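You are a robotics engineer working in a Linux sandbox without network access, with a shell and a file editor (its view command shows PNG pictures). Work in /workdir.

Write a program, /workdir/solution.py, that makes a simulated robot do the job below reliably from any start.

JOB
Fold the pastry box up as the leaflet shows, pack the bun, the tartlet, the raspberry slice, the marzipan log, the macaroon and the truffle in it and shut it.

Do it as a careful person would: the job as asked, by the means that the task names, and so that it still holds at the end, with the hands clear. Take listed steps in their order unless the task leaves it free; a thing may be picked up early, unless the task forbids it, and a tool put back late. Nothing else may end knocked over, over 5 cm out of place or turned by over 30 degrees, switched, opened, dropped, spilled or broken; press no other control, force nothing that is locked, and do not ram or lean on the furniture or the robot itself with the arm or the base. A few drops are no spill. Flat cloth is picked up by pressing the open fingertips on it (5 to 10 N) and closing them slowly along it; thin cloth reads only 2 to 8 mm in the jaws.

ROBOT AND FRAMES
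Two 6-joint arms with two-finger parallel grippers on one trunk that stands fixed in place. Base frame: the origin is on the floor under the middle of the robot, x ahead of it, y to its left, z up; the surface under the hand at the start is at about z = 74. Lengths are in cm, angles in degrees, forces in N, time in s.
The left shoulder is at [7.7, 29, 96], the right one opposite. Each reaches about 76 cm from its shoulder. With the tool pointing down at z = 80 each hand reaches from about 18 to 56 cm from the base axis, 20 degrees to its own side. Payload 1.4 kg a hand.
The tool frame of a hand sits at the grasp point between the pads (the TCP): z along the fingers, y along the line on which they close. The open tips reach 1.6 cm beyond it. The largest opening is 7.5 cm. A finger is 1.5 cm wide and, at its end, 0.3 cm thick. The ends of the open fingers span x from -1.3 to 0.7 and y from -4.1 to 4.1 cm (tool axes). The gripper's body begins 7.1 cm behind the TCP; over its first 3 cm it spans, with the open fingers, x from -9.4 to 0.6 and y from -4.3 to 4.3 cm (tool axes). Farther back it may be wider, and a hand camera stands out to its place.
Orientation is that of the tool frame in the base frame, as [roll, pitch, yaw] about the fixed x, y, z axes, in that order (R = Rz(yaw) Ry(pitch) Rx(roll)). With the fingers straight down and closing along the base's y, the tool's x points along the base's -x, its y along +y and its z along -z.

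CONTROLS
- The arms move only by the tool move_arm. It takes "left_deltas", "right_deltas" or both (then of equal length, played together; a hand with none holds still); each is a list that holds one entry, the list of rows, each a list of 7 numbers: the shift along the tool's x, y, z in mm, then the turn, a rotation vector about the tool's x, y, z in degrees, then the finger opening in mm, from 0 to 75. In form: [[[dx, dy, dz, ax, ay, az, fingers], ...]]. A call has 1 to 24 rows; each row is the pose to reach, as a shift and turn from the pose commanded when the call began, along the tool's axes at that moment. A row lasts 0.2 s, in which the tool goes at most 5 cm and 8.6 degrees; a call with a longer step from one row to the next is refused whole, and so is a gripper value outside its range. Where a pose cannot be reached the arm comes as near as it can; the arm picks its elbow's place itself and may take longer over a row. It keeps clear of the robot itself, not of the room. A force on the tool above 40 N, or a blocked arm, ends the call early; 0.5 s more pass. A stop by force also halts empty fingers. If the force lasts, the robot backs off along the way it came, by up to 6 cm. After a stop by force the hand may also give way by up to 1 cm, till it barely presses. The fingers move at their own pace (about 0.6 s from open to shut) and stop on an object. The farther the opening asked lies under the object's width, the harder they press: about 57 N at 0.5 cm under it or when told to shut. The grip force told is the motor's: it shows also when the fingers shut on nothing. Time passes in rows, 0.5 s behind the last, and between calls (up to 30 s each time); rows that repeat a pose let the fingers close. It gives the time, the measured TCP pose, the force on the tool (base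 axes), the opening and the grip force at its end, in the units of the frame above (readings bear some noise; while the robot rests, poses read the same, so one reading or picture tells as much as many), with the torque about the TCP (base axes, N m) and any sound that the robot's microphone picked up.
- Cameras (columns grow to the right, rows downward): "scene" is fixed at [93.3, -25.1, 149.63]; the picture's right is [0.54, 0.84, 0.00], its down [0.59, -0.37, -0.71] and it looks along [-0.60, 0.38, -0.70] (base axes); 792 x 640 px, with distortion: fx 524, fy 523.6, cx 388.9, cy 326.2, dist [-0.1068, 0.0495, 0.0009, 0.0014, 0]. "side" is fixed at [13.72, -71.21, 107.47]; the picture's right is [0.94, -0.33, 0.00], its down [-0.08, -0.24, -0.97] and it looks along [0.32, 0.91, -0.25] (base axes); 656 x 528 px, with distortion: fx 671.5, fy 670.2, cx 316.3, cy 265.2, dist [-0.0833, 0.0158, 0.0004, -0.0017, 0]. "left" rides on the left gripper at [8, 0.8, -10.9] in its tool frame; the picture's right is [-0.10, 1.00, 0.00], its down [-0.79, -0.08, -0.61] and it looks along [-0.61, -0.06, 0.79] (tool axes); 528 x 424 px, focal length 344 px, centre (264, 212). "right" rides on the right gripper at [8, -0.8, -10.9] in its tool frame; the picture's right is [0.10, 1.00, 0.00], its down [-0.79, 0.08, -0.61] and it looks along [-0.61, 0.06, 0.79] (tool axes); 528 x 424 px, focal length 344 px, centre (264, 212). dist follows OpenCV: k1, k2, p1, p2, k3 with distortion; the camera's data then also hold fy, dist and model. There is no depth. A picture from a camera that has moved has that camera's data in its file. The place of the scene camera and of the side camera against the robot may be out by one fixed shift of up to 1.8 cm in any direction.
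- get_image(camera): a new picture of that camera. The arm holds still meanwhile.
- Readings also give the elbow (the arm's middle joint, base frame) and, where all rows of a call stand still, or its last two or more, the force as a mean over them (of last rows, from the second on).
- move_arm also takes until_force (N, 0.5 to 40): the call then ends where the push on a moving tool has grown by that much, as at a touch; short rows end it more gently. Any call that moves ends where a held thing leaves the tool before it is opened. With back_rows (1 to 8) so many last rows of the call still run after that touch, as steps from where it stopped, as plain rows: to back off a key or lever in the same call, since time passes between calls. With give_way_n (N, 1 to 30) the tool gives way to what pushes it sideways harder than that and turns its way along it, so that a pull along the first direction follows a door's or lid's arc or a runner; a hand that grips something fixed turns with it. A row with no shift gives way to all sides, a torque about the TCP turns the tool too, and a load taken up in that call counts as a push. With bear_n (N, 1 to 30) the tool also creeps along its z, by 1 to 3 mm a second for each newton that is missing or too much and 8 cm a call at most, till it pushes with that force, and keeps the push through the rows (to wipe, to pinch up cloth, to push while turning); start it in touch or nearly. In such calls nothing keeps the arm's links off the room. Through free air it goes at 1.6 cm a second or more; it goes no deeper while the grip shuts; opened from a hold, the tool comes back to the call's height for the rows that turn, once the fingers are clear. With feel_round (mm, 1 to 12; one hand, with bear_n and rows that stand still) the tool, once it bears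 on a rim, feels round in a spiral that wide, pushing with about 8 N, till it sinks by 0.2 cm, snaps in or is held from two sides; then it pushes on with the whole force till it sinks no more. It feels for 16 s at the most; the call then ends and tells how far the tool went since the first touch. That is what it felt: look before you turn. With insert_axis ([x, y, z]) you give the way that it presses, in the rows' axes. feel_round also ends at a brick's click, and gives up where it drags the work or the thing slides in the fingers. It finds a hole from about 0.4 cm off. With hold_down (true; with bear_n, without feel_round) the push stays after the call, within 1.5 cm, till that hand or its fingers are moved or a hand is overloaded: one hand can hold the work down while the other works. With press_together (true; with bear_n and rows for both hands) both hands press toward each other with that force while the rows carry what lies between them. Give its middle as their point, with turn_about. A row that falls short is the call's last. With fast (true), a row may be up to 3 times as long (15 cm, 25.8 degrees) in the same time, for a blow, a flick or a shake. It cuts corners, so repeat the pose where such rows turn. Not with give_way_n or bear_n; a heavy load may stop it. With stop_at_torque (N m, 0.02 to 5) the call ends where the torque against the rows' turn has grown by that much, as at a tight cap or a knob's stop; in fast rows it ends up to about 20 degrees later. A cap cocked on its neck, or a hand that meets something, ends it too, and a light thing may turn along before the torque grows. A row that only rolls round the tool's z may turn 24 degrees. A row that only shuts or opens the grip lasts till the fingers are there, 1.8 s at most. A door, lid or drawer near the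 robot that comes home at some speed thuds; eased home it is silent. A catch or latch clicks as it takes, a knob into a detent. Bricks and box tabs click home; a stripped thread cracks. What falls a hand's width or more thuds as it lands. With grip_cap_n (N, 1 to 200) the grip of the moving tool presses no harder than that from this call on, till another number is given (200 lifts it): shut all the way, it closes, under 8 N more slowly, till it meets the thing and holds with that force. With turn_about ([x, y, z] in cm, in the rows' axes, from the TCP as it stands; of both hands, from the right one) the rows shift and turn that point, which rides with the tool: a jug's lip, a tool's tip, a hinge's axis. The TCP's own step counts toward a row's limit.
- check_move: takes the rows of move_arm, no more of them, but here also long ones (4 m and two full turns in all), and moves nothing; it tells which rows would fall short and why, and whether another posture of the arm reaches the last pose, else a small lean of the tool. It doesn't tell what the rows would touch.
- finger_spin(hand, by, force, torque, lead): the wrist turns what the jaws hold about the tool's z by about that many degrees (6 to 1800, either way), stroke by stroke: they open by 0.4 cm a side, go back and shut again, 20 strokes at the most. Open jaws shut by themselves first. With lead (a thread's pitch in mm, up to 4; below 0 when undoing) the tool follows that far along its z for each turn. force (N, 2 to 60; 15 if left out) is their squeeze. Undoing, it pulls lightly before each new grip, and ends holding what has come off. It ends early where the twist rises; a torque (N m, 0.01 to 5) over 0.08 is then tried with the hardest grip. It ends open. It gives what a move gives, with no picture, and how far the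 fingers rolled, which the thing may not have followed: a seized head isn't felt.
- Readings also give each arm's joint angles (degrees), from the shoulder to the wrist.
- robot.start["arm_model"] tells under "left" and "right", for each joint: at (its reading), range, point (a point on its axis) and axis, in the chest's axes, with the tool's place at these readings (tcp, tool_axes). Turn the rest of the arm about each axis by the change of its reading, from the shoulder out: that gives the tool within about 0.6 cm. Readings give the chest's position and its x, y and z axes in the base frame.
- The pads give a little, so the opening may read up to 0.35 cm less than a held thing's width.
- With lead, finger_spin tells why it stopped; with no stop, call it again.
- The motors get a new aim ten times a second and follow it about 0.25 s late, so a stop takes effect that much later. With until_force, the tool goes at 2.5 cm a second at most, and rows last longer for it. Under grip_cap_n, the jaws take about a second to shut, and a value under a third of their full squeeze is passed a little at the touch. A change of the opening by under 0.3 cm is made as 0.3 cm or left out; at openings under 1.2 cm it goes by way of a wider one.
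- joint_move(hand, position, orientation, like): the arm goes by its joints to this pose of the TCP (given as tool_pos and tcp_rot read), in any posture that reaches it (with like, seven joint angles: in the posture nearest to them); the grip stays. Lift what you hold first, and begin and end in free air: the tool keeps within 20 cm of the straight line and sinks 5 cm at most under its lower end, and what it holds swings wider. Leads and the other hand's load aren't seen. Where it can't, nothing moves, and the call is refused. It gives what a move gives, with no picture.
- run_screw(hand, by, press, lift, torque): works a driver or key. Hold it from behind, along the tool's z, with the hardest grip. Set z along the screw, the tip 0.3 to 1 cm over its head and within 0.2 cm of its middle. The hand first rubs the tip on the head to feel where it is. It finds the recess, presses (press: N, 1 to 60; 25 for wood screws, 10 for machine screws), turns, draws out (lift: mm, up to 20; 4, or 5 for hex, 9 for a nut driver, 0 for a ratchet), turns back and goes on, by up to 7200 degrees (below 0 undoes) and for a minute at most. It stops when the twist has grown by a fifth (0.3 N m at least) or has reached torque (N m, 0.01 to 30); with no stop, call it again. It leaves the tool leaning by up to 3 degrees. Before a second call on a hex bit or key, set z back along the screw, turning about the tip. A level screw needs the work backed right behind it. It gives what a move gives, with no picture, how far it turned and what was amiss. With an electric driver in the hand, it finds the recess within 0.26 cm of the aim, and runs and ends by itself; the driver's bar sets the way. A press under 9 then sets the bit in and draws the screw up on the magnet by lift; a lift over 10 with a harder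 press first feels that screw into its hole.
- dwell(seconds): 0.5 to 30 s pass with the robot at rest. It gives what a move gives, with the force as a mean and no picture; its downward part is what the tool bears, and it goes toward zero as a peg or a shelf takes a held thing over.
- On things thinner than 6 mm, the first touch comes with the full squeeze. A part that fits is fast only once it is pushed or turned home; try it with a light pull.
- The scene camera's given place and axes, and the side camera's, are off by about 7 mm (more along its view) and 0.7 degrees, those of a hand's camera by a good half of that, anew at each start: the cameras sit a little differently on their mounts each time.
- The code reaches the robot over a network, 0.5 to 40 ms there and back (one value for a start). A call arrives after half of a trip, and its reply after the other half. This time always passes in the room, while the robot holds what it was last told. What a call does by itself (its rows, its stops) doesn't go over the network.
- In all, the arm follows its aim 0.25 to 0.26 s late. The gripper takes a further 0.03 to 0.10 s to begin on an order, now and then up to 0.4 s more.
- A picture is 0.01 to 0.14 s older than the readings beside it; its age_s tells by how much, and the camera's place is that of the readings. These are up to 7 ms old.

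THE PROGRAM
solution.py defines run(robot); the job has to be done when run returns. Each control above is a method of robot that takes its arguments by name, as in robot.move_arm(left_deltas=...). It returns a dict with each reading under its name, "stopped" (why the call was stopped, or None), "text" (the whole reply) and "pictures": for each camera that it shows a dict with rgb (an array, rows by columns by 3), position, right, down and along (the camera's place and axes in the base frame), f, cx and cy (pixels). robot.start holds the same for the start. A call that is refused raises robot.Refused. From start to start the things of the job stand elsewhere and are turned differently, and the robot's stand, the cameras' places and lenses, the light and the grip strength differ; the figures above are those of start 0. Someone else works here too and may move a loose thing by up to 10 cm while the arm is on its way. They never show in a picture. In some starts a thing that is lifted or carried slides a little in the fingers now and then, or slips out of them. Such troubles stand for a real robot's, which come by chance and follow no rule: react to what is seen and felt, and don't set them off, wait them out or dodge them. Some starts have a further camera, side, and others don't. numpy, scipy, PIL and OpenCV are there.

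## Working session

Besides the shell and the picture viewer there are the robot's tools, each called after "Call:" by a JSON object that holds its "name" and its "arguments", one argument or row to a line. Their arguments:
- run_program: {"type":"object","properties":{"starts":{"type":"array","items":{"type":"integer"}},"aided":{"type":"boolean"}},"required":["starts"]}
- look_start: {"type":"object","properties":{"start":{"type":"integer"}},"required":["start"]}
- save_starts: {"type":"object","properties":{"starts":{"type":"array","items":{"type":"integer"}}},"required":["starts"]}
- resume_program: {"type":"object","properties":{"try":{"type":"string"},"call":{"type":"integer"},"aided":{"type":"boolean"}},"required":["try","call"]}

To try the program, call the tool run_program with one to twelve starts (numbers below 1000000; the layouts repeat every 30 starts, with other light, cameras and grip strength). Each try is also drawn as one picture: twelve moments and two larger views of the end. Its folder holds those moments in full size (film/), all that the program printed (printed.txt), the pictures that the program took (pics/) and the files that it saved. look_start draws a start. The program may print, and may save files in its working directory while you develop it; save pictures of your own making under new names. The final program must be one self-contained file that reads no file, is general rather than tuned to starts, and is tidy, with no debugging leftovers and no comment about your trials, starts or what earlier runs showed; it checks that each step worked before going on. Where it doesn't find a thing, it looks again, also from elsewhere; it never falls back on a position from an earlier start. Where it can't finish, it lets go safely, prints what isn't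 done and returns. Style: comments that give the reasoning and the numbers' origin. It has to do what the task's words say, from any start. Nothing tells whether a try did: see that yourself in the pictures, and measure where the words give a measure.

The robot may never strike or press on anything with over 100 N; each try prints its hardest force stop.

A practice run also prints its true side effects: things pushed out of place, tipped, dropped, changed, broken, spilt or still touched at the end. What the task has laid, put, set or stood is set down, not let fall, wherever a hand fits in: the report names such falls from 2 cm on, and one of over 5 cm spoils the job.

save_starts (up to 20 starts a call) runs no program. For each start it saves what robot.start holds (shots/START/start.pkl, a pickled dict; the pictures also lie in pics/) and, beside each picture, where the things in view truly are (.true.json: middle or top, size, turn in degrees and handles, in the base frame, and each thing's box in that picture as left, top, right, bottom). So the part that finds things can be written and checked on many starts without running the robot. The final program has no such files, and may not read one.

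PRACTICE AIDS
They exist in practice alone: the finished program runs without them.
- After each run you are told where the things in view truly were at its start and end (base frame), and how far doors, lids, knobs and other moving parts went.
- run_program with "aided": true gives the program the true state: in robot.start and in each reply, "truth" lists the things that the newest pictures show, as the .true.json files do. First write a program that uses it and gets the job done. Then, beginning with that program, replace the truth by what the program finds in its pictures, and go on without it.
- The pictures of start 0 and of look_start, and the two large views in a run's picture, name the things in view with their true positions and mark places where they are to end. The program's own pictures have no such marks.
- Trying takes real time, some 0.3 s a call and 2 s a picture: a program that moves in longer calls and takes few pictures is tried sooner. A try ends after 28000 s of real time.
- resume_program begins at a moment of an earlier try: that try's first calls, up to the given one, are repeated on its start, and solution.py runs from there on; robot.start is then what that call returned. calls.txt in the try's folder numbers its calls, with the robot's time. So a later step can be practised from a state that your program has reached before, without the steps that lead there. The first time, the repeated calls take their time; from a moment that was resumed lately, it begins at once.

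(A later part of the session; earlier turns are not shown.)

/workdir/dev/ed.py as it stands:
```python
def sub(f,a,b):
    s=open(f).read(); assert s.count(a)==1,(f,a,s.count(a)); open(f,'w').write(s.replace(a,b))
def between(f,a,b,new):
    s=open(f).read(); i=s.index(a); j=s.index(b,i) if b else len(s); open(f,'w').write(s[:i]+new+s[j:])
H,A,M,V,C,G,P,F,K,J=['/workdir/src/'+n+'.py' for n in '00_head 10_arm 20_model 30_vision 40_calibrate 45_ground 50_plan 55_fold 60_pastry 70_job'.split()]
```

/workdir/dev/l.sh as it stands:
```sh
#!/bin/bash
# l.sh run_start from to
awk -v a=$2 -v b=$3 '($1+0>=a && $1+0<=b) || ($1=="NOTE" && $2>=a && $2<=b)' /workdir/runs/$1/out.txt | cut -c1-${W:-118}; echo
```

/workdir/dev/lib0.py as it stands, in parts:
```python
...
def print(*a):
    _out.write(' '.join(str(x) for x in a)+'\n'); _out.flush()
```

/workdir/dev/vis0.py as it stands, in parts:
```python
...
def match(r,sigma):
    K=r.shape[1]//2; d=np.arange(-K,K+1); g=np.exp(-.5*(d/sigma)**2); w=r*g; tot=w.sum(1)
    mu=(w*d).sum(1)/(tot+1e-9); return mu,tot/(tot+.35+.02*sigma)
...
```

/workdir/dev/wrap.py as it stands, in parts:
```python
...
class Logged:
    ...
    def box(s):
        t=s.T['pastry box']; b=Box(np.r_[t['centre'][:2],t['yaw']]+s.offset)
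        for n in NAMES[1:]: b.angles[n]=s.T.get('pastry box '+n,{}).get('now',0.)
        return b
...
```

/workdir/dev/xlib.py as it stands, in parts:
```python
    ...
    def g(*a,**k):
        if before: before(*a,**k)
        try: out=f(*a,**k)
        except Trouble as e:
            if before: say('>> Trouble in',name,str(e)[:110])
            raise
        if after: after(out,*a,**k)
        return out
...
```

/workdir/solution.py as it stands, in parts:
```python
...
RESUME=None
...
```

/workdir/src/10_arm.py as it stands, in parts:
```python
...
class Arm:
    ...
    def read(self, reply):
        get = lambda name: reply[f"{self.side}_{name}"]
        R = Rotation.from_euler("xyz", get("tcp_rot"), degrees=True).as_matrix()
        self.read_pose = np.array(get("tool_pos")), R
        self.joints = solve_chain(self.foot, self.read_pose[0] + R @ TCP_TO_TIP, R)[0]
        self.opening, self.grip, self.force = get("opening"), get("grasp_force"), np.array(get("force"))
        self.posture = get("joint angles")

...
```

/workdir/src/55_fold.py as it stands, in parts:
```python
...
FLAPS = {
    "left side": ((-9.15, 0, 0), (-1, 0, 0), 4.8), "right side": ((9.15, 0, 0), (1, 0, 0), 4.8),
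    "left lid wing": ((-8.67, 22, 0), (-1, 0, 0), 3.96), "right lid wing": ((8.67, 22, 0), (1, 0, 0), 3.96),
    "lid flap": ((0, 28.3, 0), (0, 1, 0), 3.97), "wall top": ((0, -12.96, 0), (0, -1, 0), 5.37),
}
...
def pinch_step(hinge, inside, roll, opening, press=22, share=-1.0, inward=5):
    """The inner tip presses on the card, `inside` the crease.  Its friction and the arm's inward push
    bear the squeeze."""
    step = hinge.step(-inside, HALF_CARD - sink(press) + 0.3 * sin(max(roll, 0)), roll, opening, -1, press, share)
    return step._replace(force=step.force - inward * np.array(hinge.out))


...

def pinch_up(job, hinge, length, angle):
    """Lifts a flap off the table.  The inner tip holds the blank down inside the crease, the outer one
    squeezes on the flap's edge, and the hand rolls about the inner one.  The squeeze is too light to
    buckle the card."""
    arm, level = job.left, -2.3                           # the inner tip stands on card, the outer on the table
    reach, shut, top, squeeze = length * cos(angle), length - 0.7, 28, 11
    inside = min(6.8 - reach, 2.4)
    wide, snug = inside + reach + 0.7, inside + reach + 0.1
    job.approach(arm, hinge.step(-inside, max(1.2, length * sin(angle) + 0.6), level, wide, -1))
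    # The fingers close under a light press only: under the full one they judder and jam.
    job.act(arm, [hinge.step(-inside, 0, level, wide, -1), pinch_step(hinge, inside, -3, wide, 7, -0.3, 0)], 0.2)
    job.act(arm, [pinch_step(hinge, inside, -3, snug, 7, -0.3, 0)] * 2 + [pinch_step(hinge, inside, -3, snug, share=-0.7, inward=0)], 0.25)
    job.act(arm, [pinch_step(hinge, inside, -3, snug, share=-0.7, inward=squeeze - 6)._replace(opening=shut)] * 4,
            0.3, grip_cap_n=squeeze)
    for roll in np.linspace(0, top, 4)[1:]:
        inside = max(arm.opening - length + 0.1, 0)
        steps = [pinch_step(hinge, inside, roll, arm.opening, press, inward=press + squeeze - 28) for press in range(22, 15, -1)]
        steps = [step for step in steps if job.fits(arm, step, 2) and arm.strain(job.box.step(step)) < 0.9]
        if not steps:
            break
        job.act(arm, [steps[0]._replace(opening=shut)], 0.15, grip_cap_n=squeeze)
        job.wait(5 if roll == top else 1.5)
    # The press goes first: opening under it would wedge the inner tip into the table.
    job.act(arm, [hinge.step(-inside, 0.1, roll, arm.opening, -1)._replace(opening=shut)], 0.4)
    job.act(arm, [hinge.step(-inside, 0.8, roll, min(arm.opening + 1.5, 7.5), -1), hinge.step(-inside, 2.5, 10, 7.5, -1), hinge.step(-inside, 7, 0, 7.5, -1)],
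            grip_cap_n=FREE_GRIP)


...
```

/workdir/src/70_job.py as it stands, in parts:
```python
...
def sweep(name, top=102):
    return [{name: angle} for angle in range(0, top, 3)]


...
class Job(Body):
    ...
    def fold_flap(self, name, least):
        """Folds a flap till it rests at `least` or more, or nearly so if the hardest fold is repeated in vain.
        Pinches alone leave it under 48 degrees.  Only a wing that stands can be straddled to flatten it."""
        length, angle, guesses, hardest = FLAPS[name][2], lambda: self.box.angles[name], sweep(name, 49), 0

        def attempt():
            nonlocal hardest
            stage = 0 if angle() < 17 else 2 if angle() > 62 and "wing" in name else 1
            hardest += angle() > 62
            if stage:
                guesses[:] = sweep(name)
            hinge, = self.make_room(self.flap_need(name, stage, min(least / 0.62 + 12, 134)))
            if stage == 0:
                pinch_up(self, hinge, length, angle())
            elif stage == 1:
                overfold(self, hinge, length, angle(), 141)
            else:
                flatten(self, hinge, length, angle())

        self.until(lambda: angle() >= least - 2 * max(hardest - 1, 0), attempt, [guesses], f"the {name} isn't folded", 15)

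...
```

```bash
cd /workdir; python dev/sum.py 082 | grep -v "^$" | sed -e 's/,[a-zA-Z]*=[0-9]*\/[0-9]*//g' | awk '/^####/{print; next} /!|BOX|ERR| P /{print}' | cut -c1-900 | grep -v "lock →F=.*lock →F=.*lock →F"; bash dev/l.sh 082_start61 25 41 | cut -c1-200;  bash dev/l.sh 082_start61 98 112 | cut -c1-200
```

```text
#### 082_start60 
 [bearings 25] 25:pinch →rS=5; 46:pinch !40N! →rS=5; 59:pinch →rS=14; 79:pinch →rS=22; 99:overfold →rS=58; 113:slide(39,22,24) →; 126:pinch !40N! →lS=-0; 141:pinch →lS=18; 162:overfold →lS=58; 176:overfold →lS=82; 190:overfold →rS=85; 
 [front 421] 421:slide(38,22,-5) →; 433:pinch !40N! →lW=1; 449:pinch !40N! →lW=1; 463:pinch →lW=20; 483:overfold →lW=53; 497:overfold →lW=76; 511:flatten →lW=91; 525:slide(38,22,1) →; 538:pinch →rW=6; 558:pinch →rW=10; 579:pinch →rW=17; 600:pinch →rW=22; 621:overfold →rW=53/58; 635:overfold →rW=81; 650:flatten →rW=88; 
 [back 769] 779 bun ; pick  o4.6; 796 bun in ; 798 tar ; pick  o4.8; 814 tar in ; 816 ras ; pick  o2.7; 833 ras in ; 835 mar ; !the marzipan log has been moved! 845 mar ; pick  o2.5; 862 mar in ; 864 mac ; pick  o3.6; 881 mac in ; 883 tru ; pick  o3.1; 899 tru in ; 
#### 082_start61 
 [bearings 25] 25:pinch !40N! →lS=-0; 40:pinch !40N! →lS=-0; 55:pinch !40N! →lS=-0; 69:pinch !40N! →lS=-0; 83:pinch !40N! →lS=0; 98:pinch →lS=19; 118:overfold →lS=59; 132:slide(39,28,-11) →; 144:pinch →rS=16; 164:pinch →rS=28; 183:overfold →rS=83; 196:slide(41,29,-11) →; 209:overfold →lS=80; 
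!! GiveUp the front wall isn't locked END 629 None
#### 082_start62 
#### 082_start64 
 [front 355] 355:slide(38,23,-5) →; 367:pinch →lW=20; 388:overfold →lW=55; 402:overfold →lW=79; 416:flatten →lW=90; 429:pinch →rW=16; 449:pinch !40N! →rW=20; 470:overfold →rW=56; 485:overfold →rW=82; 500:flatten →rW=92; 
#### 082_start65 
 [bearings 25] 25:pinch !40N! →lS=0; 40:pinch →lS=19; 61:overfold →lS=57; 75:slide(39,21,15) →; 88:pinch →rS=18; 108:overfold →rS=59; 122:overfold →rS=84; 137:slide(39,21,29) →; 150:overfold →lS=79; 
!! GiveUp the front wall isn't locked END 577 None
#### 082_start66 
 [bearings 26] 26:pinch →lS=12; 46:pinch →lS=27; 66:overfold →lS=82; 80:pinch →rS=5 ERR0.5,-0.2,-0.7; 101:pinch →rS=16; 122:pinch →rS=27 ERR0.5,-0.3,-0.3; 143:overfold →rS=83; 
 [ears 240] 241:scoop →T=45 ERR0.5,0.2,-0.8; 266:overfold →T=63 ERR0.5,-0.0,-0.6; 
 [front 374] 374:slide(38,22,-5) →; 385:pinch →lW=17/23; 406:overfold →lW=53/58; 420:overfold →lW=76; 433:flatten →lW=90; 446:slide(37,22,1) →; 460:pinch →rW=8; 480:pinch →rW=14; 501:pinch !40N! →rW=20; 522:overfold →rW=56; 537:overfold →rW=84; 552:flatten →rW=91; 
 [back 688] 692 bun e-0.8,-0.3; pick e-0.9,-0.6 o4.4; 711 bun in ; 713 tar e-1.0,-0.8; pick e-1.0,-0.2 o4.8; 731 tar in ; 734 ras e-0.8,-0.8; pick e-0.8,-0.4 o2.8; BOX MOVED; →; 760 ras e-0.8,-0.7; pick e-0.9,-0.4 o2.9; 775 ras in ; 777 mar ; pick e-0.7,-0.2 o2.5; 794 mar in ; 796 mac e-0.6,-0.7; pick e-0.7,-0.6 o3.6; 813 mac in ; 815 tru ; pick  o3.1; 833 tru in ; 
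 [pack 835] 835:shut →B=92/87 ERR0.3,0.5,0.6; 
#### 082_start67 
#### 082_start70 
 [ears 204] 204:slide(36,28,-4) →rFE=94/88; 218:scoop !the right hand fell short of a pose! →T=-0; 233:scoop !the right hand fell short of a pose! →T=-0; 248:scoop !the right hand fell short of a pose! →T=0; 263:scoop !the right hand fell short of a pose! →T=0; 277:scoop !the right hand fell short of a pose! →T=-0; 290:scoop !the right hand fell short of a pose! →T=0; 305:scoop !the right hand fell short of a pose! →T=-0; 319:scoop !the right hand fell short of a pose! →T=-0; 
!! GiveUp the inner wall isn't creased END 332 None
#### 082_start75 
 [back 623] 638 bun ; pick  o4.4; !LOST! 652 bun ; pick  o4.4; !LOST! 666 bun ; pick  o4.4; 683 bun in ; 685 tar ; pick  o4.8; 702 tar in ; 705 ras ; pick  o3.0; !LOST! 718 ras ; pick  a28 o2.9; 734 ras in ; 736 mar e-0.1,-0.7; pick  o2.5; 752 mar in ; 754 mac ; pick  o3.6; 772 mac in ; 774 tru e-0.3,-0.7; pick  o3.1; 791 tru in ; 
 [pack 793] 793:shut →B=90 ERR-0.0,0.8,-0.2 s0.64; 
#### 082_start76 
 [bearings 26] 26:pinch →rS=3; 47:pinch →rS=13; 68:pinch !40N! →rS=18; 89:overfold →rS=58; 104:slide(39,20,27) →; 117:pinch →lS=17; 136:pinch →lS=32; 157:overfold →lS=80; 170:slide(36,22,1) → ERR0.5,-0.1,0.4; 183:overfold →rS=84; 
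 [back 686] 705 bun e-0.8,-0.3; pick e-0.7,-0.4 o4.4; !LOST! 721 bun ; pick e-0.8,-0.3 o4.3; !LOST! 734 bun ; pick e-0.7,-0.2 o4.3; 750 bun in ; 752 tar ; pick  o4.8; 767 tar in ; 769 ras ; pick e-0.7,-0.5 o2.7; 783 ras in ; 785 mar ; pick e-0.6,-0.7 o2.4; 800 mar in ; 802 mac e-0.7,-0.5; !the macaroon has been moved! 811 mac e-0.9,-0.3; pick e-1.2,-0.5 o3.3; !LOST! 824 mac e-0.8,-0.3; pick e-1.1,-0.5 o3.3; 840 mac in ; 842 tru ; pick e-0.7,-0.3 o3.1; 858 tru in ; 
#### 082_start77 
 [bearings 25] 25:pinch →lS=17; 45:overfold →lS=63/56; 60:slide(31,20,-68) →lS=63/56; 75:pinch →rS=17; 96:pinch !40N! →rS=24; 117:overfold →rS=56; 132:overfold →rS=82; 147:slide(39,27,25) →lS=63/55; 163:overfold →lS=81; 
 [back 661] 673 bun e-0.8,-0.7; pick e-1.0,-0.4 o4.3; 690 bun in ; 692 tar e-0.8,-0.7; pick e-0.9,-0.4 o4.8; 706 tar in ; 708 ras ; pick  o2.8; 726 ras in ; 728 mar ; !the marzipan log has been moved! 747 mar ; pick  o2.5; 764 mar in ; 766 mac ; pick  o3.4; 784 mac ?; 787 tru ; pick  o3.1; 803 tru in ; 
#### 082_start79 
 [bearings 25] 25:pinch !40N! →lS=-1; 40:pinch →lS=19; 60:overfold →lS=57; 74:slide(40,21,12) →; 86:pinch →rS=10; 106:pinch →rS=16; 127:pinch !40N! →rS=21; 149:overfold →rS=58; 163:overfold →rS=83; 178:slide(39,21,18) →; 191:overfold →lS=81; 
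 [back 705] 709 bun e-1.0,-0.3; pick e-1.8,-0.6 o4.2; !LOST! 723 bun e-0.8,-0.3; pick  o4.5; 737 bun in ; 739 tar ; pick  o4.8; 753 tar in ; 755 ras e-0.8,-0.4; pick  o2.7; 770 ras in ; 772 mar ; pick e-0.3,-0.7 o2.4; 787 mar in ; 789 mac ; pick  o3.6; 805 mac in ; 807 tru ; pick  o3.1; 824 tru in ; 
25 r -1.4,-83.5,21.90 z0,-0 o0.00 g37 f2,0,1
26 l -10.8,0.1,7.76 z2,0 o7.51 g0 f-0,1,2 @43.6,37.0,-11.2 t0
28 l -10.6,0.3,1.25 z3,0 o7.51 g0 f-1,-0,3
29 l -10.9,-0.0,1.00 z2,-0 o7.51 g0 f-2,-1,-1
30 l -10.9,0.3,0.00 z2,0 o7.47 g0 f4,2,10
31 l -11.1,0.4,-0.21 z1,1 o6.88 g0 f-2,-2,26
   NOTE 32 stopped in row 2 (left hand): the force on the tool passed its limit at 40 N (the readings are from after t
32 l -10.9,0.1,0.10 z2,-1 o6.59 g0 f1,1,-0
33 l -11.2,-0.0,7.79 z2,-0 o7.47 g0 f0,-0,-2
34 l -11.4,0.0,10.51 z1,0 o7.47 g0 f-5,-4,-1
35 l -11.4,-0.0,10.72 z1,-0 o7.47 g0 f0,-1,-3
36 l -2.0,-14.5,22.60 z-3,13 o0.00 g39 f-0,0,-1
38 l -16.2,-0.7,23.15 z5,-3 o0.00 g39 f1,0,1
39 l -19.9,4.2,22.30 z13,-5 o0.00 g39 f2,2,1
41 l -10.7,0.1,7.87 z3,-0 o7.47 g0 f-0,1,2

99 l -10.6,0.3,7.90 z3,0 o7.47 g0 f1,1,2
101 l -10.6,0.3,1.22 z3,0 o7.47 g0 f0,-1,1
102 l -10.9,0.1,0.95 z2,-0 o7.47 g0 f-1,1,0
103 l -10.9,0.3,0.00 z2,0 o7.47 g0 f2,1,11
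104 l -11.1,0.3,-0.23 z1,0 o6.92 g2 f-3,-1,28
105 l -10.7,0.3,-0.16 z2,0 o6.62 g11 f-6,-0,27
106 l -10.5,0.3,0.50 z-9,-0 o6.51 g14 f-9,-0,24 lS=16
107 l -10.5,0.3,0.49 z-9,-0 o6.51 g14 f-8,0,24
108 l -10.2,0.2,0.95 z-18,-0 o6.36 g7 f-9,-0,24 lS=29
109 l -10.2,0.2,0.95 z-18,-0 o6.36 g7 f-8,-0,24
110 l -9.9,0.2,1.39 z-27,-0 o6.07 g10 f-7,-1,23 lS=42
111 l -9.9,0.2,1.39 z-27,-0 o6.07 g10 f-7,-0,23
112 l -10.4,0.1,1.72 z-28,0 o4.14 g0 f5,2,-2 lS=21 @44.1,37.0,-10.2 t0
```

```bash
cd /workdir; cat dev/pinches.py; cat > dev/p2.py <<'E'
import glob,re,sys,numpy as np
rows=[]
for f in sorted(glob.glob('/workdir/runs/08[12]*/out.txt')+glob.glob('/workdir/runs/08[7-9]*/out.txt')+glob.glob('/workdir/runs/09*/out.txt')):
    if f.split('/')[-2][:3]<sys.argv[1]: continue
    L=open(f).read().split('\n')
    for i,l in enumerate(L):
        m=re.match(r'>> (\d+) pinch_up (\S+) (\S+) (\S+)',l)
        if not m: continue
        blk=[]
        for x in L[i+1:]:
            if x.startswith('>>') and 'look' in x: res=x; break
            blk.append(x)
        st=[re.match(r'(\d+) l (\S+),(\S+),(\S+) z(\S+),(\S+) o(\S+) g(\S+) f(\S+),(\S+),(\S+)',x) for x in blk]; stop=[k for k,x in enumerate(blk) if '40 N' in x]
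        k0=next((k for k,s in enumerate(st) if s and float(s[4])<.4),None)
        if k0 is None: continue
        S=[s for s in st[k0:] if s][:4]
        a=re.search(r'(lS|rS|lW|rW|LF)=(\S+)/(\S+)',res)
        rows.append((f.split('/')[-2][-2:],m[2],int(m[4]),[(float(s[4]),int(s[11])) for s in S],(stop[0]-k0) if stop else None,a and a[3]))
for r in rows:
    if r[4] is not None or (r[5] and int(r[5])-r[2]<8): print(*r)
ok=[r for r in rows if r[4] is None and r[2]<3]
print(len(rows),len(ok)); 
for name,grp in (('good',[r for r in ok if int(r[5])>=14]),('weak',[r for r in ok if int(r[5])<14]),('stop',[r for r in rows if r[4] is not None and r[2]<3])):
    print(name,len(grp),np.percentile([r[3][0][1] for r in grp],[10,50,90]),np.percentile([r[3][1][1] for r in grp],[10,50,90]),np.percentile([r[3][1][0] for r in grp],[10,50,90]))
E
python dev/p2.py 081
```

```text
import glob,re,sys
rows=[]
for f in sorted(glob.glob('/workdir/runs/*/out.txt')):
    if f.split('/')[-2][:3]<sys.argv[1]: continue
    cur=None
    for l in open(f):
        m=re.match(r'>> (\d+) (\w+) (.*)',l)
        if m and m[2]=='pinch_up': cur=dict(r=f.split('/')[-2][:3]+'_'+f.split('start')[1][:-8],n=int(m[1]),h=m[3].split()[0],a=m[3].split()[2],L=[],stop='')
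        elif m and m[2]=='look' and cur:
            k=re.search(r'(\w+)=(-?\d+)/(-?\d+)',m[3]); cur['res']=k[3] if k else '?'; rows.append(cur); cur=None
        elif cur and re.match(r'\d+ l ',l): cur['L'].append(l.split())
        elif cur and 'NOTE' in l and 'stopped' in l and not cur['stop']: cur['stop']=('40N' if '40 N' in l else 'blk' if 'blocked' in l else 'slip')+'@%d'%len(cur['L'])
for c in rows:
    L=c['L']; i=next((k for k,x in enumerate(L) if float(x[2].split(',')[2])<.55),None)
    if i is None: continue
    if len(sys.argv)>2 and not c['stop']: continue
    g=lambda k: ' '.join([L[k][2].split(',')[2],L[k][4],L[k][5],L[k][6].split(',')[2]]) if k<len(L) else ''
    print(c['r'],c['n'],c['h'],c['a'],'->',c['res'],c['stop'] and c['stop'].split('@')[0]+'@%d'%(int(c['stop'].split('@')[1])-i),'|',g(i),'|',g(i+1),'|',g(i+2))
print(len(rows),sum(bool(c['stop']) for c in rows))
33 H-9,0f1 0 [(-0.14, 10), (-0.34, 22), (-0.36, 23), (0.18, 23)] None 2
40 H-9,0f1 0 [(-0.15, 8), (-0.21, 25), (-0.02, 0), (7.32, -1)] 2 0
41 H-9,22f1 0 [(-0.02, 11), (-0.32, 26), (0.02, 1), (7.44, -3)] 2 0
42 H9,0f-1 0 [(-0.06, 9), (-0.23, 24), (0.06, 0), (7.43, -1)] 2 0
42 H9,22f1 9 [(-0.14, 9), (-0.4, 23), (-0.54, 22), (-0.02, 22)] None 10
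43 H9,0f-1 0 [(-0.19, 8), (-0.59, 21), (-0.78, 20), (-0.19, 21)] None 4
43 H9,0f-1 2 [(-0.18, 7), (-0.58, 21), (-0.8, 22), (-0.23, 22)] None 6
43 H9,0f-1 4 [(-0.17, 8), (-0.6, 21), (-0.8, 21), (-0.23, 22)] None 6
43 H9,0f-1 4 [(-0.2, 10), (-0.59, 24), (-0.8, 21), (-0.27, 21)] 5 9
43 H9,22f1 0 [(-0.1, 6), (-0.55, 22), (-0.71, 22), (-0.16, 23)] None 6
43 H9,22f1 5 [(-0.16, 7), (-0.53, 20), (-0.71, 22), (0.73, 1)] None 7
43 H9,22f1 6 [(-0.15, 8), (-0.54, 23), (-0.7, 22), (-0.16, 23)] None 10
43 H9,22f1 9 [(-0.16, 8), (-0.52, 22), (-0.68, 22), (-0.17, 22)] None 16
43 H9,22f1 14 [(-0.14, 8), (-0.5, 22), (-0.71, 22), (-0.13, 17)] None 17
53 H-9,0f1 0 [(-0.04, 9), (-0.19, 26), (-0.19, 24), (0.43, 24)] None 6
53 H9,0f-1 0 [(0.12, 8), (-0.07, 25), (0.24, -1), (7.55, -1)] 2 0
53 H9,0f-1 17 [(0.07, 9), (-0.06, 24), (-0.19, 24), (0.34, 24)] None 22
53 H9,22f1 0 [(0.06, 10), (-0.15, 25), (-0.28, 24), (0.26, 24)] None 4
53 H9,22f1 12 [(0.08, 9), (-0.16, 23), (-0.27, 23), (0.22, 24)] None 19
54 H-9,0f-1 6 [(-0.24, 8), (-0.31, 26), (-0.09, 2), (7.36, -3)] 2 10
54 H-9,0f-1 6 [(-0.22, 10), (-0.35, 26), (-0.1, 0), (7.55, -3)] 2 10
54 H9,0f-1 17 [(-0.01, 8), (-0.26, 23), (-0.43, 23), (0.72, 1)] 3 19
56 H-9,0f1 0 [(0.05, 13), (-0.47, 26), (0.09, 3), (7.39, -2)] 2 0
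56 H-9,0f1 17 [(0.04, 12), (-0.38, 26), (0.16, 28), (7.63, -2)] 2 21
56 H9,0f-1 14 [(0.02, 8), (-0.23, 23), (-0.39, 24), (0.13, 23)] 7 23
60 H9,0f1 0 [(-0.1, 7), (-0.36, 23), (-0.51, 21), (0.11, 23)] None 7
60 H9,0f1 5 [(0.06, 0), (7.63, -2), (10.54, -1), (10.75, -1)] -1 7
60 H-9,0f-1 0 [(0.01, 10), (-0.25, 28), (0.1, 1), (7.5, -2)] 2 1
60 H-9,22f1 0 [(0.05, 12), (-0.18, 26), (0.16, 1), (7.56, -2)] 2 1
60 H-9,22f1 1 [(0.05, 12), (-0.2, 26), (0.17, 1), (7.51, -1)] 2 1
60 H9,22f1 0 [(-0.06, 9), (-0.42, 22), (-0.55, 22), (-0.02, 22)] None 6
60 H9,22f1 6 [(-0.08, 8), (-0.4, 23), (-0.58, 22), (0.01, 21)] None 11
60 H9,22f1 17 [(-0.06, 8), (-0.4, 22), (-0.56, 22), (-0.05, 22)] None 24
61 H-9,0f1 0 [(0.0, 10), (-0.21, 26), (0.1, 0), (7.79, -2)] 2 0
61 H-9,0f1 0 [(0.02, 9), (-0.19, 26), (0.08, 2), (7.54, -3)] 2 0
61 H-9,0f1 0 [(0.01, 13), (-0.22, 29), (0.07, 1), (7.69, -1)] 2 0
61 H-9,0f1 0 [(-0.01, 10), (-0.21, 27), (0.09, 1), (7.64, -2)] 2 0
61 H-9,0f1 0 [(-0.01, 13), (-0.29, 28), (0.08, 1), (7.48, -1)] 2 0
62 H9,0f-1 0 [(0.11, 9), (-0.13, 23), (-0.29, 23), (0.26, 22)] None 6
64 H9,22f1 16 [(0.0, 8), (-0.32, 23), (-0.44, 23), (0.03, 23)] 7 23
65 H-9,0f1 0 [(-0.01, 11), (-0.5, 26), (0.05, 0), (7.52, -2)] 2 1
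66 H9,0f-1 0 [(0.21, 7), (-0.08, 24), (-0.13, 23), (0.29, 24)] None 6
66 H9,22f1 14 [(-0.29, 8), (-0.64, 22), (-0.83, 21), (-0.34, 22)] 7 24
76 H9,0f1 0 [(-0.13, 9), (-0.35, 23), (-0.5, 22), (0.1, 24)] None 4
76 H9,0f1 13 [(-0.1, 9), (-0.34, 22), (-0.5, 22), (0.1, 23)] 7 20
77 H9,0f-1 17 [(0.01, 9), (-0.12, 25), (-0.21, 25), (0.3, 24)] 7 26
79 H-9,0f-1 0 [(0.04, 9), (-0.17, 25), (0.13, 0), (7.52, -2)] 2 0
79 H9,0f-1 16 [(-0.09, 8), (-0.34, 23), (-0.52, 22), (0.0, 22)] 8 23
197 110
good 85 [ 7.4  9.  11. ] [23.  25.  26.6] [-0.406 -0.24  -0.06 ]
weak 25 [ 7.  9. 10.] [21.4 23.  25. ] [-0.572 -0.32  -0.068]
stop 15 [ 8.4 10.  13. ] [25. 26. 28.] [-0.41  -0.21  -0.174]
```

```bash
cd /workdir; cat > /tmp/e.py <<'E'
exec(open('/workdir/dev/ed.py').read())
sub(F,'def pinch_up(job, hinge, length, angle):','def pinch_up(job, hinge, length, angle, jams):')
sub(F,'''    # The fingers close under a light press only: under the full one they judder and jam.
''','''    # The fingers close under a light press only: under the full one they judder and jam.  Even the last
    # bit of the way may jam them, so after each jam the press is less.
    firm = 22 - 4 * (jams % 3)
''')
sub(F,'[pinch_step(hinge, inside, -3, snug, share=-0.7, inward=0)], 0.25)','[pinch_step(hinge, inside, -3, snug, firm, -0.7, 0)], 0.25)')
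sub(F,'''[pinch_step(hinge, inside, -3, snug, share=-0.7, inward=squeeze - 6)._replace(opening=shut)] * 4,
            0.3, grip_cap_n=squeeze)''','''[pinch_step(hinge, inside, -3, snug, firm, -0.7, squeeze - 6)._replace(opening=shut)] * 4, 0.3, grip_cap_n=squeeze)''')
sub(J,'''length, angle, guesses, hardest = FLAPS[name][2], lambda: self.box.angles[name], sweep(name, 49), 0

        def attempt():
            nonlocal hardest
''','''length, angle, guesses, hardest, jams = FLAPS[name][2], lambda: self.box.angles[name], sweep(name, 49), 0, 0

        def attempt():
            nonlocal hardest, jams
''')
sub(J,'''                pinch_up(self, hinge, length, angle())
''','''                jams += 1                        # unless it gets through
                pinch_up(self, hinge, length, angle(), jams - 1)
                jams -= 1
''')
E
python /tmp/e.py; cat > dev/x13.py <<'E'
def main(job):
    name='left side' if RESUME[0]<100 else 'left lid wing'
    job.fold_flap(name,17)
E
python dev/build2.py x13 082_start61:bearings 082_start60:433
```

```text
resume 082_start61 25 25 ['move_arm']
resume 082_start60 433 432 ['get_image']
```

Call:
{"name": "resume_program", "arguments": {
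  "try": "082_start61",
  "call": 25,
  "aided": true
}}

```text
start 61: the program ran to its end; ended at 128 s after 34 calls; force stops 1, the hardest at 40 N; side effects: none; picture: runs/087_start61/film.png
truly, at the start (base frame, cm): pastry box middle [43.3, 36.1, 74.1], turned -12.0 degrees; bun middle [59.8, -12.9, 75.8], turned -172.0 degrees; pastry box inside top [43.3, 36.3, 74.3], turned -12.0 degrees; tartlet middle [50.3, -14.3, 75.6], turned -172.0 degrees; raspberry slice middle [58.5, -4.5, 75.7], turned -172.0 degrees; marzipan log middle [49.1, -5.9, 75.9], turned -172.0 degrees; macaroon middle [57.3, 3.9, 75.9], turned -172.0 degrees; truffle middle [47.8, 2.5, 75.9], turned -172.0 degrees; pastry box inner wall middle [40.0, 20.5, 74.1], turned to -0.0 degrees (shut 90.0, open 0.0); pastry box wall top middle [40.5, 23.1, 74.1], turned to -0.0 degrees (shut 90.0, open 0.0); pastry box front wall middle [41.1, 25.8, 74.1], turned to -0.0 degrees (shut 90.0, open 0.0); pastry box left front ear middle [29.8, 28.0, 74.1], turned to -0.0 degrees (shut 90.0, open 0.0); pastry box right front ear middle [52.4, 23.2, 74.1], turned to -0.0 degrees (shut 90.0, open 0.0); pastry box left side middle [32.0, 38.5, 74.1], turned to 0.0 degrees (shut 90.0, open 0.0); pastry box right side middle [54.6, 33.7, 74.1], turned to 0.0 degrees (shut 90.0, open 0.0); pastry box back wall middle [45.5, 46.5, 74.1], turned to -0.0 degrees (shut 90.0, open 0.0)
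truly, at the end (base frame, cm): pastry box middle [44.1, 36.1, 74.1], turned -11.0 degrees; bun middle [59.8, -12.9, 75.8], turned -172.0 degrees; pastry box inside top [44.2, 36.3, 74.3], turned -11.0 degrees; tartlet middle [50.3, -14.3, 75.6], turned -172.0 degrees; raspberry slice middle [58.5, -4.5, 75.7], turned -172.0 degrees; marzipan log middle [49.1, -5.9, 75.9], turned -172.0 degrees; macaroon middle [57.3, 3.9, 75.9], turned -172.0 degrees; truffle middle [47.8, 2.5, 75.9], turned -172.0 degrees; pastry box left side middle [32.9, 38.4, 74.9], turned to 18.9 degrees (shut 90.0, open 0.0); pastry box left back ear middle [35.0, 48.7, 74.9], turned to 0.1 degrees (shut 90.0, open 0.0); pastry box left front ear middle [30.8, 27.8, 74.9], turned to 0.0 degrees (shut 90.0, open 0.0); pastry box left lid wing middle [37.9, 58.7, 74.2], turned to 0.0 degrees (shut 90.0, open 0.0); pastry box back wall middle [46.2, 46.5, 74.1], turned to 0.0 degrees (shut 90.0, open 0.0); pastry box front wall middle [42.1, 25.7, 74.2], turned to 0.0 degrees (shut 90.0, open 0.0); pastry box lid middle [48.2, 56.3, 74.1], turned to -0.0 degrees (shut 90.0, open 0.0); pastry box wall top middle [41.5, 23.1, 74.2], turned to -0.0 degrees (shut 90.0, open 0.0)
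truly, parts that move: pastry box inner wall turns from 90 (shut) to 0 (open) degrees: -0 at the start, -0 to -0 on the way, -0 at the end; pastry box wall top turns from 90 (shut) to 0 (open) degrees: -0 at the start, -0 to -0 on the way, -0 at the end; pastry box front wall turns from 90 (shut) to 0 (open) degrees: -0 at the start, -0 to -0 on the way, 0 at the end; pastry box left front ear turns from 90 (shut) to 0 (open) degrees: -0 at the start, -0 to -0 on the way, 0 at the end; pastry box right front ear turns from 90 (shut) to 0 (open) degrees: -0 at the start, -0 to -0 on the way, 0 at the end; pastry box left side turns from 90 (shut) to 0 (open) degrees: 0 at the start, 0 to 40.1 on the way, 18.9 at the end; pastry box right side turns from 90 (shut) to 0 (open) degrees: 0 at the start, 0 to 0 on the way, 0 at the end; pastry box back wall turns from 90 (shut) to 0 (open) degrees: -0 at the start, -0 to 0.1 on the way, 0 at the end
```

```bash
cd /workdir; grep -v "z[-0-9]*,[-0-9]* o0.00" runs/087_start61/out.txt | cut -c1-130 | head -60
```

```text
>> comfort -3.01
>> 25 pinch_up H-9,0f1 5 0 0
26 l -10.7,0.1,7.75 z2,0 o7.51 g0 f-1,1,1 @43.6,37.0,-11.2 t0
28 l -10.6,0.3,1.22 z3,0 o7.51 g0 f0,-0,2
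29 l -10.9,0.0,0.99 z2,-0 o7.51 g0 f-1,-2,0
30 l -10.9,0.2,0.00 z2,0 o7.47 g0 f-1,-1,9
31 l -11.1,0.3,-0.19 z1,0 o6.88 g1 f-2,0,27
   NOTE 32 stopped in row 2 (left hand): the force on the tool passed its limit at 40 N (the readings are from after the stop); th
32 l -10.8,0.0,0.06 z2,-0 o6.59 g0 f2,2,0
>> Trouble in pinch_up stopped in row 2 (left hand): the force on the tool passed its limit at 40 N (the readings are from after t
33 l -11.4,-0.2,7.75 z1,-0 o7.47 g0 f-0,-0,-2
34 l -11.6,-0.1,10.44 z0,-0 o7.47 g0 f-3,-3,-2
35 l -11.5,-0.3,10.65 z1,-1 o7.47 g0 f1,1,-2
>> 40 look @44.0,37.1,-11 err 0.3,0.1,0.2 lS=-0/0 s0.93
>> comfort -2.84
>> 40 pinch_up H-9,0f1 5 -0 1
41 l -10.6,0.1,7.91 z3,-0 o7.47 g0 f-1,0,2
43 l -10.8,-0.1,1.23 z3,-0 o7.47 g0 f-0,0,2
44 l -11.0,0.1,0.00 z2,0 o7.44 g0 f2,0,10
45 l -11.3,0.1,-0.15 z2,0 o6.99 g2 f0,1,22
46 l -10.7,0.0,-0.12 z2,-0 o6.47 g9 f-5,-1,22
47 l -10.6,0.0,0.45 z-9,-0 o6.36 g12 f-8,-1,24 lS=15
48 l -10.6,0.0,0.45 z-9,-0 o6.36 g12 f-8,-0,24
49 l -10.3,-0.0,0.96 z-19,-1 o6.22 g13 f-8,1,24 lS=29
50 l -10.3,-0.0,0.96 z-19,-1 o6.22 g13 f-7,-0,23
51 l -10.0,-0.1,1.32 z-27,-1 o5.99 g11 f-7,-0,24 lS=40
52 l -10.0,-0.1,1.32 z-27,-1 o5.99 g10 f-7,-0,23
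53 l -10.5,0.1,1.79 z-28,0 o4.48 g0 f3,1,-1 lS=19 @44.3,37.1,-10.2 t0
54 l -11.9,0.1,6.85 z-1,0 o7.51 g0 f3,1,0
>> 59 look @44.7,37.1,-11 err 0.3,0.1,-0.5 lS=17/19 s0.92
END 59 None
```

```bash
cd /workdir; ls; wc -l src/*.py; ls runs | tail -5
```

```text
cals
dev
looks
out.txt
pics
runs
shots
solution.py
src
start0
    73 src/00_head.py
   265 src/10_arm.py
   146 src/20_model.py
   262 src/30_vision.py
    86 src/40_calibrate.py
    66 src/45_ground.py
    80 src/50_plan.py
   490 src/55_fold.py
   166 src/60_pastry.py
   120 src/65_pack.py
   458 src/70_job.py
    26 src/80_run.py
  2238 total
083_start61
084_start65
085_start66
086_start70
087_start61
```

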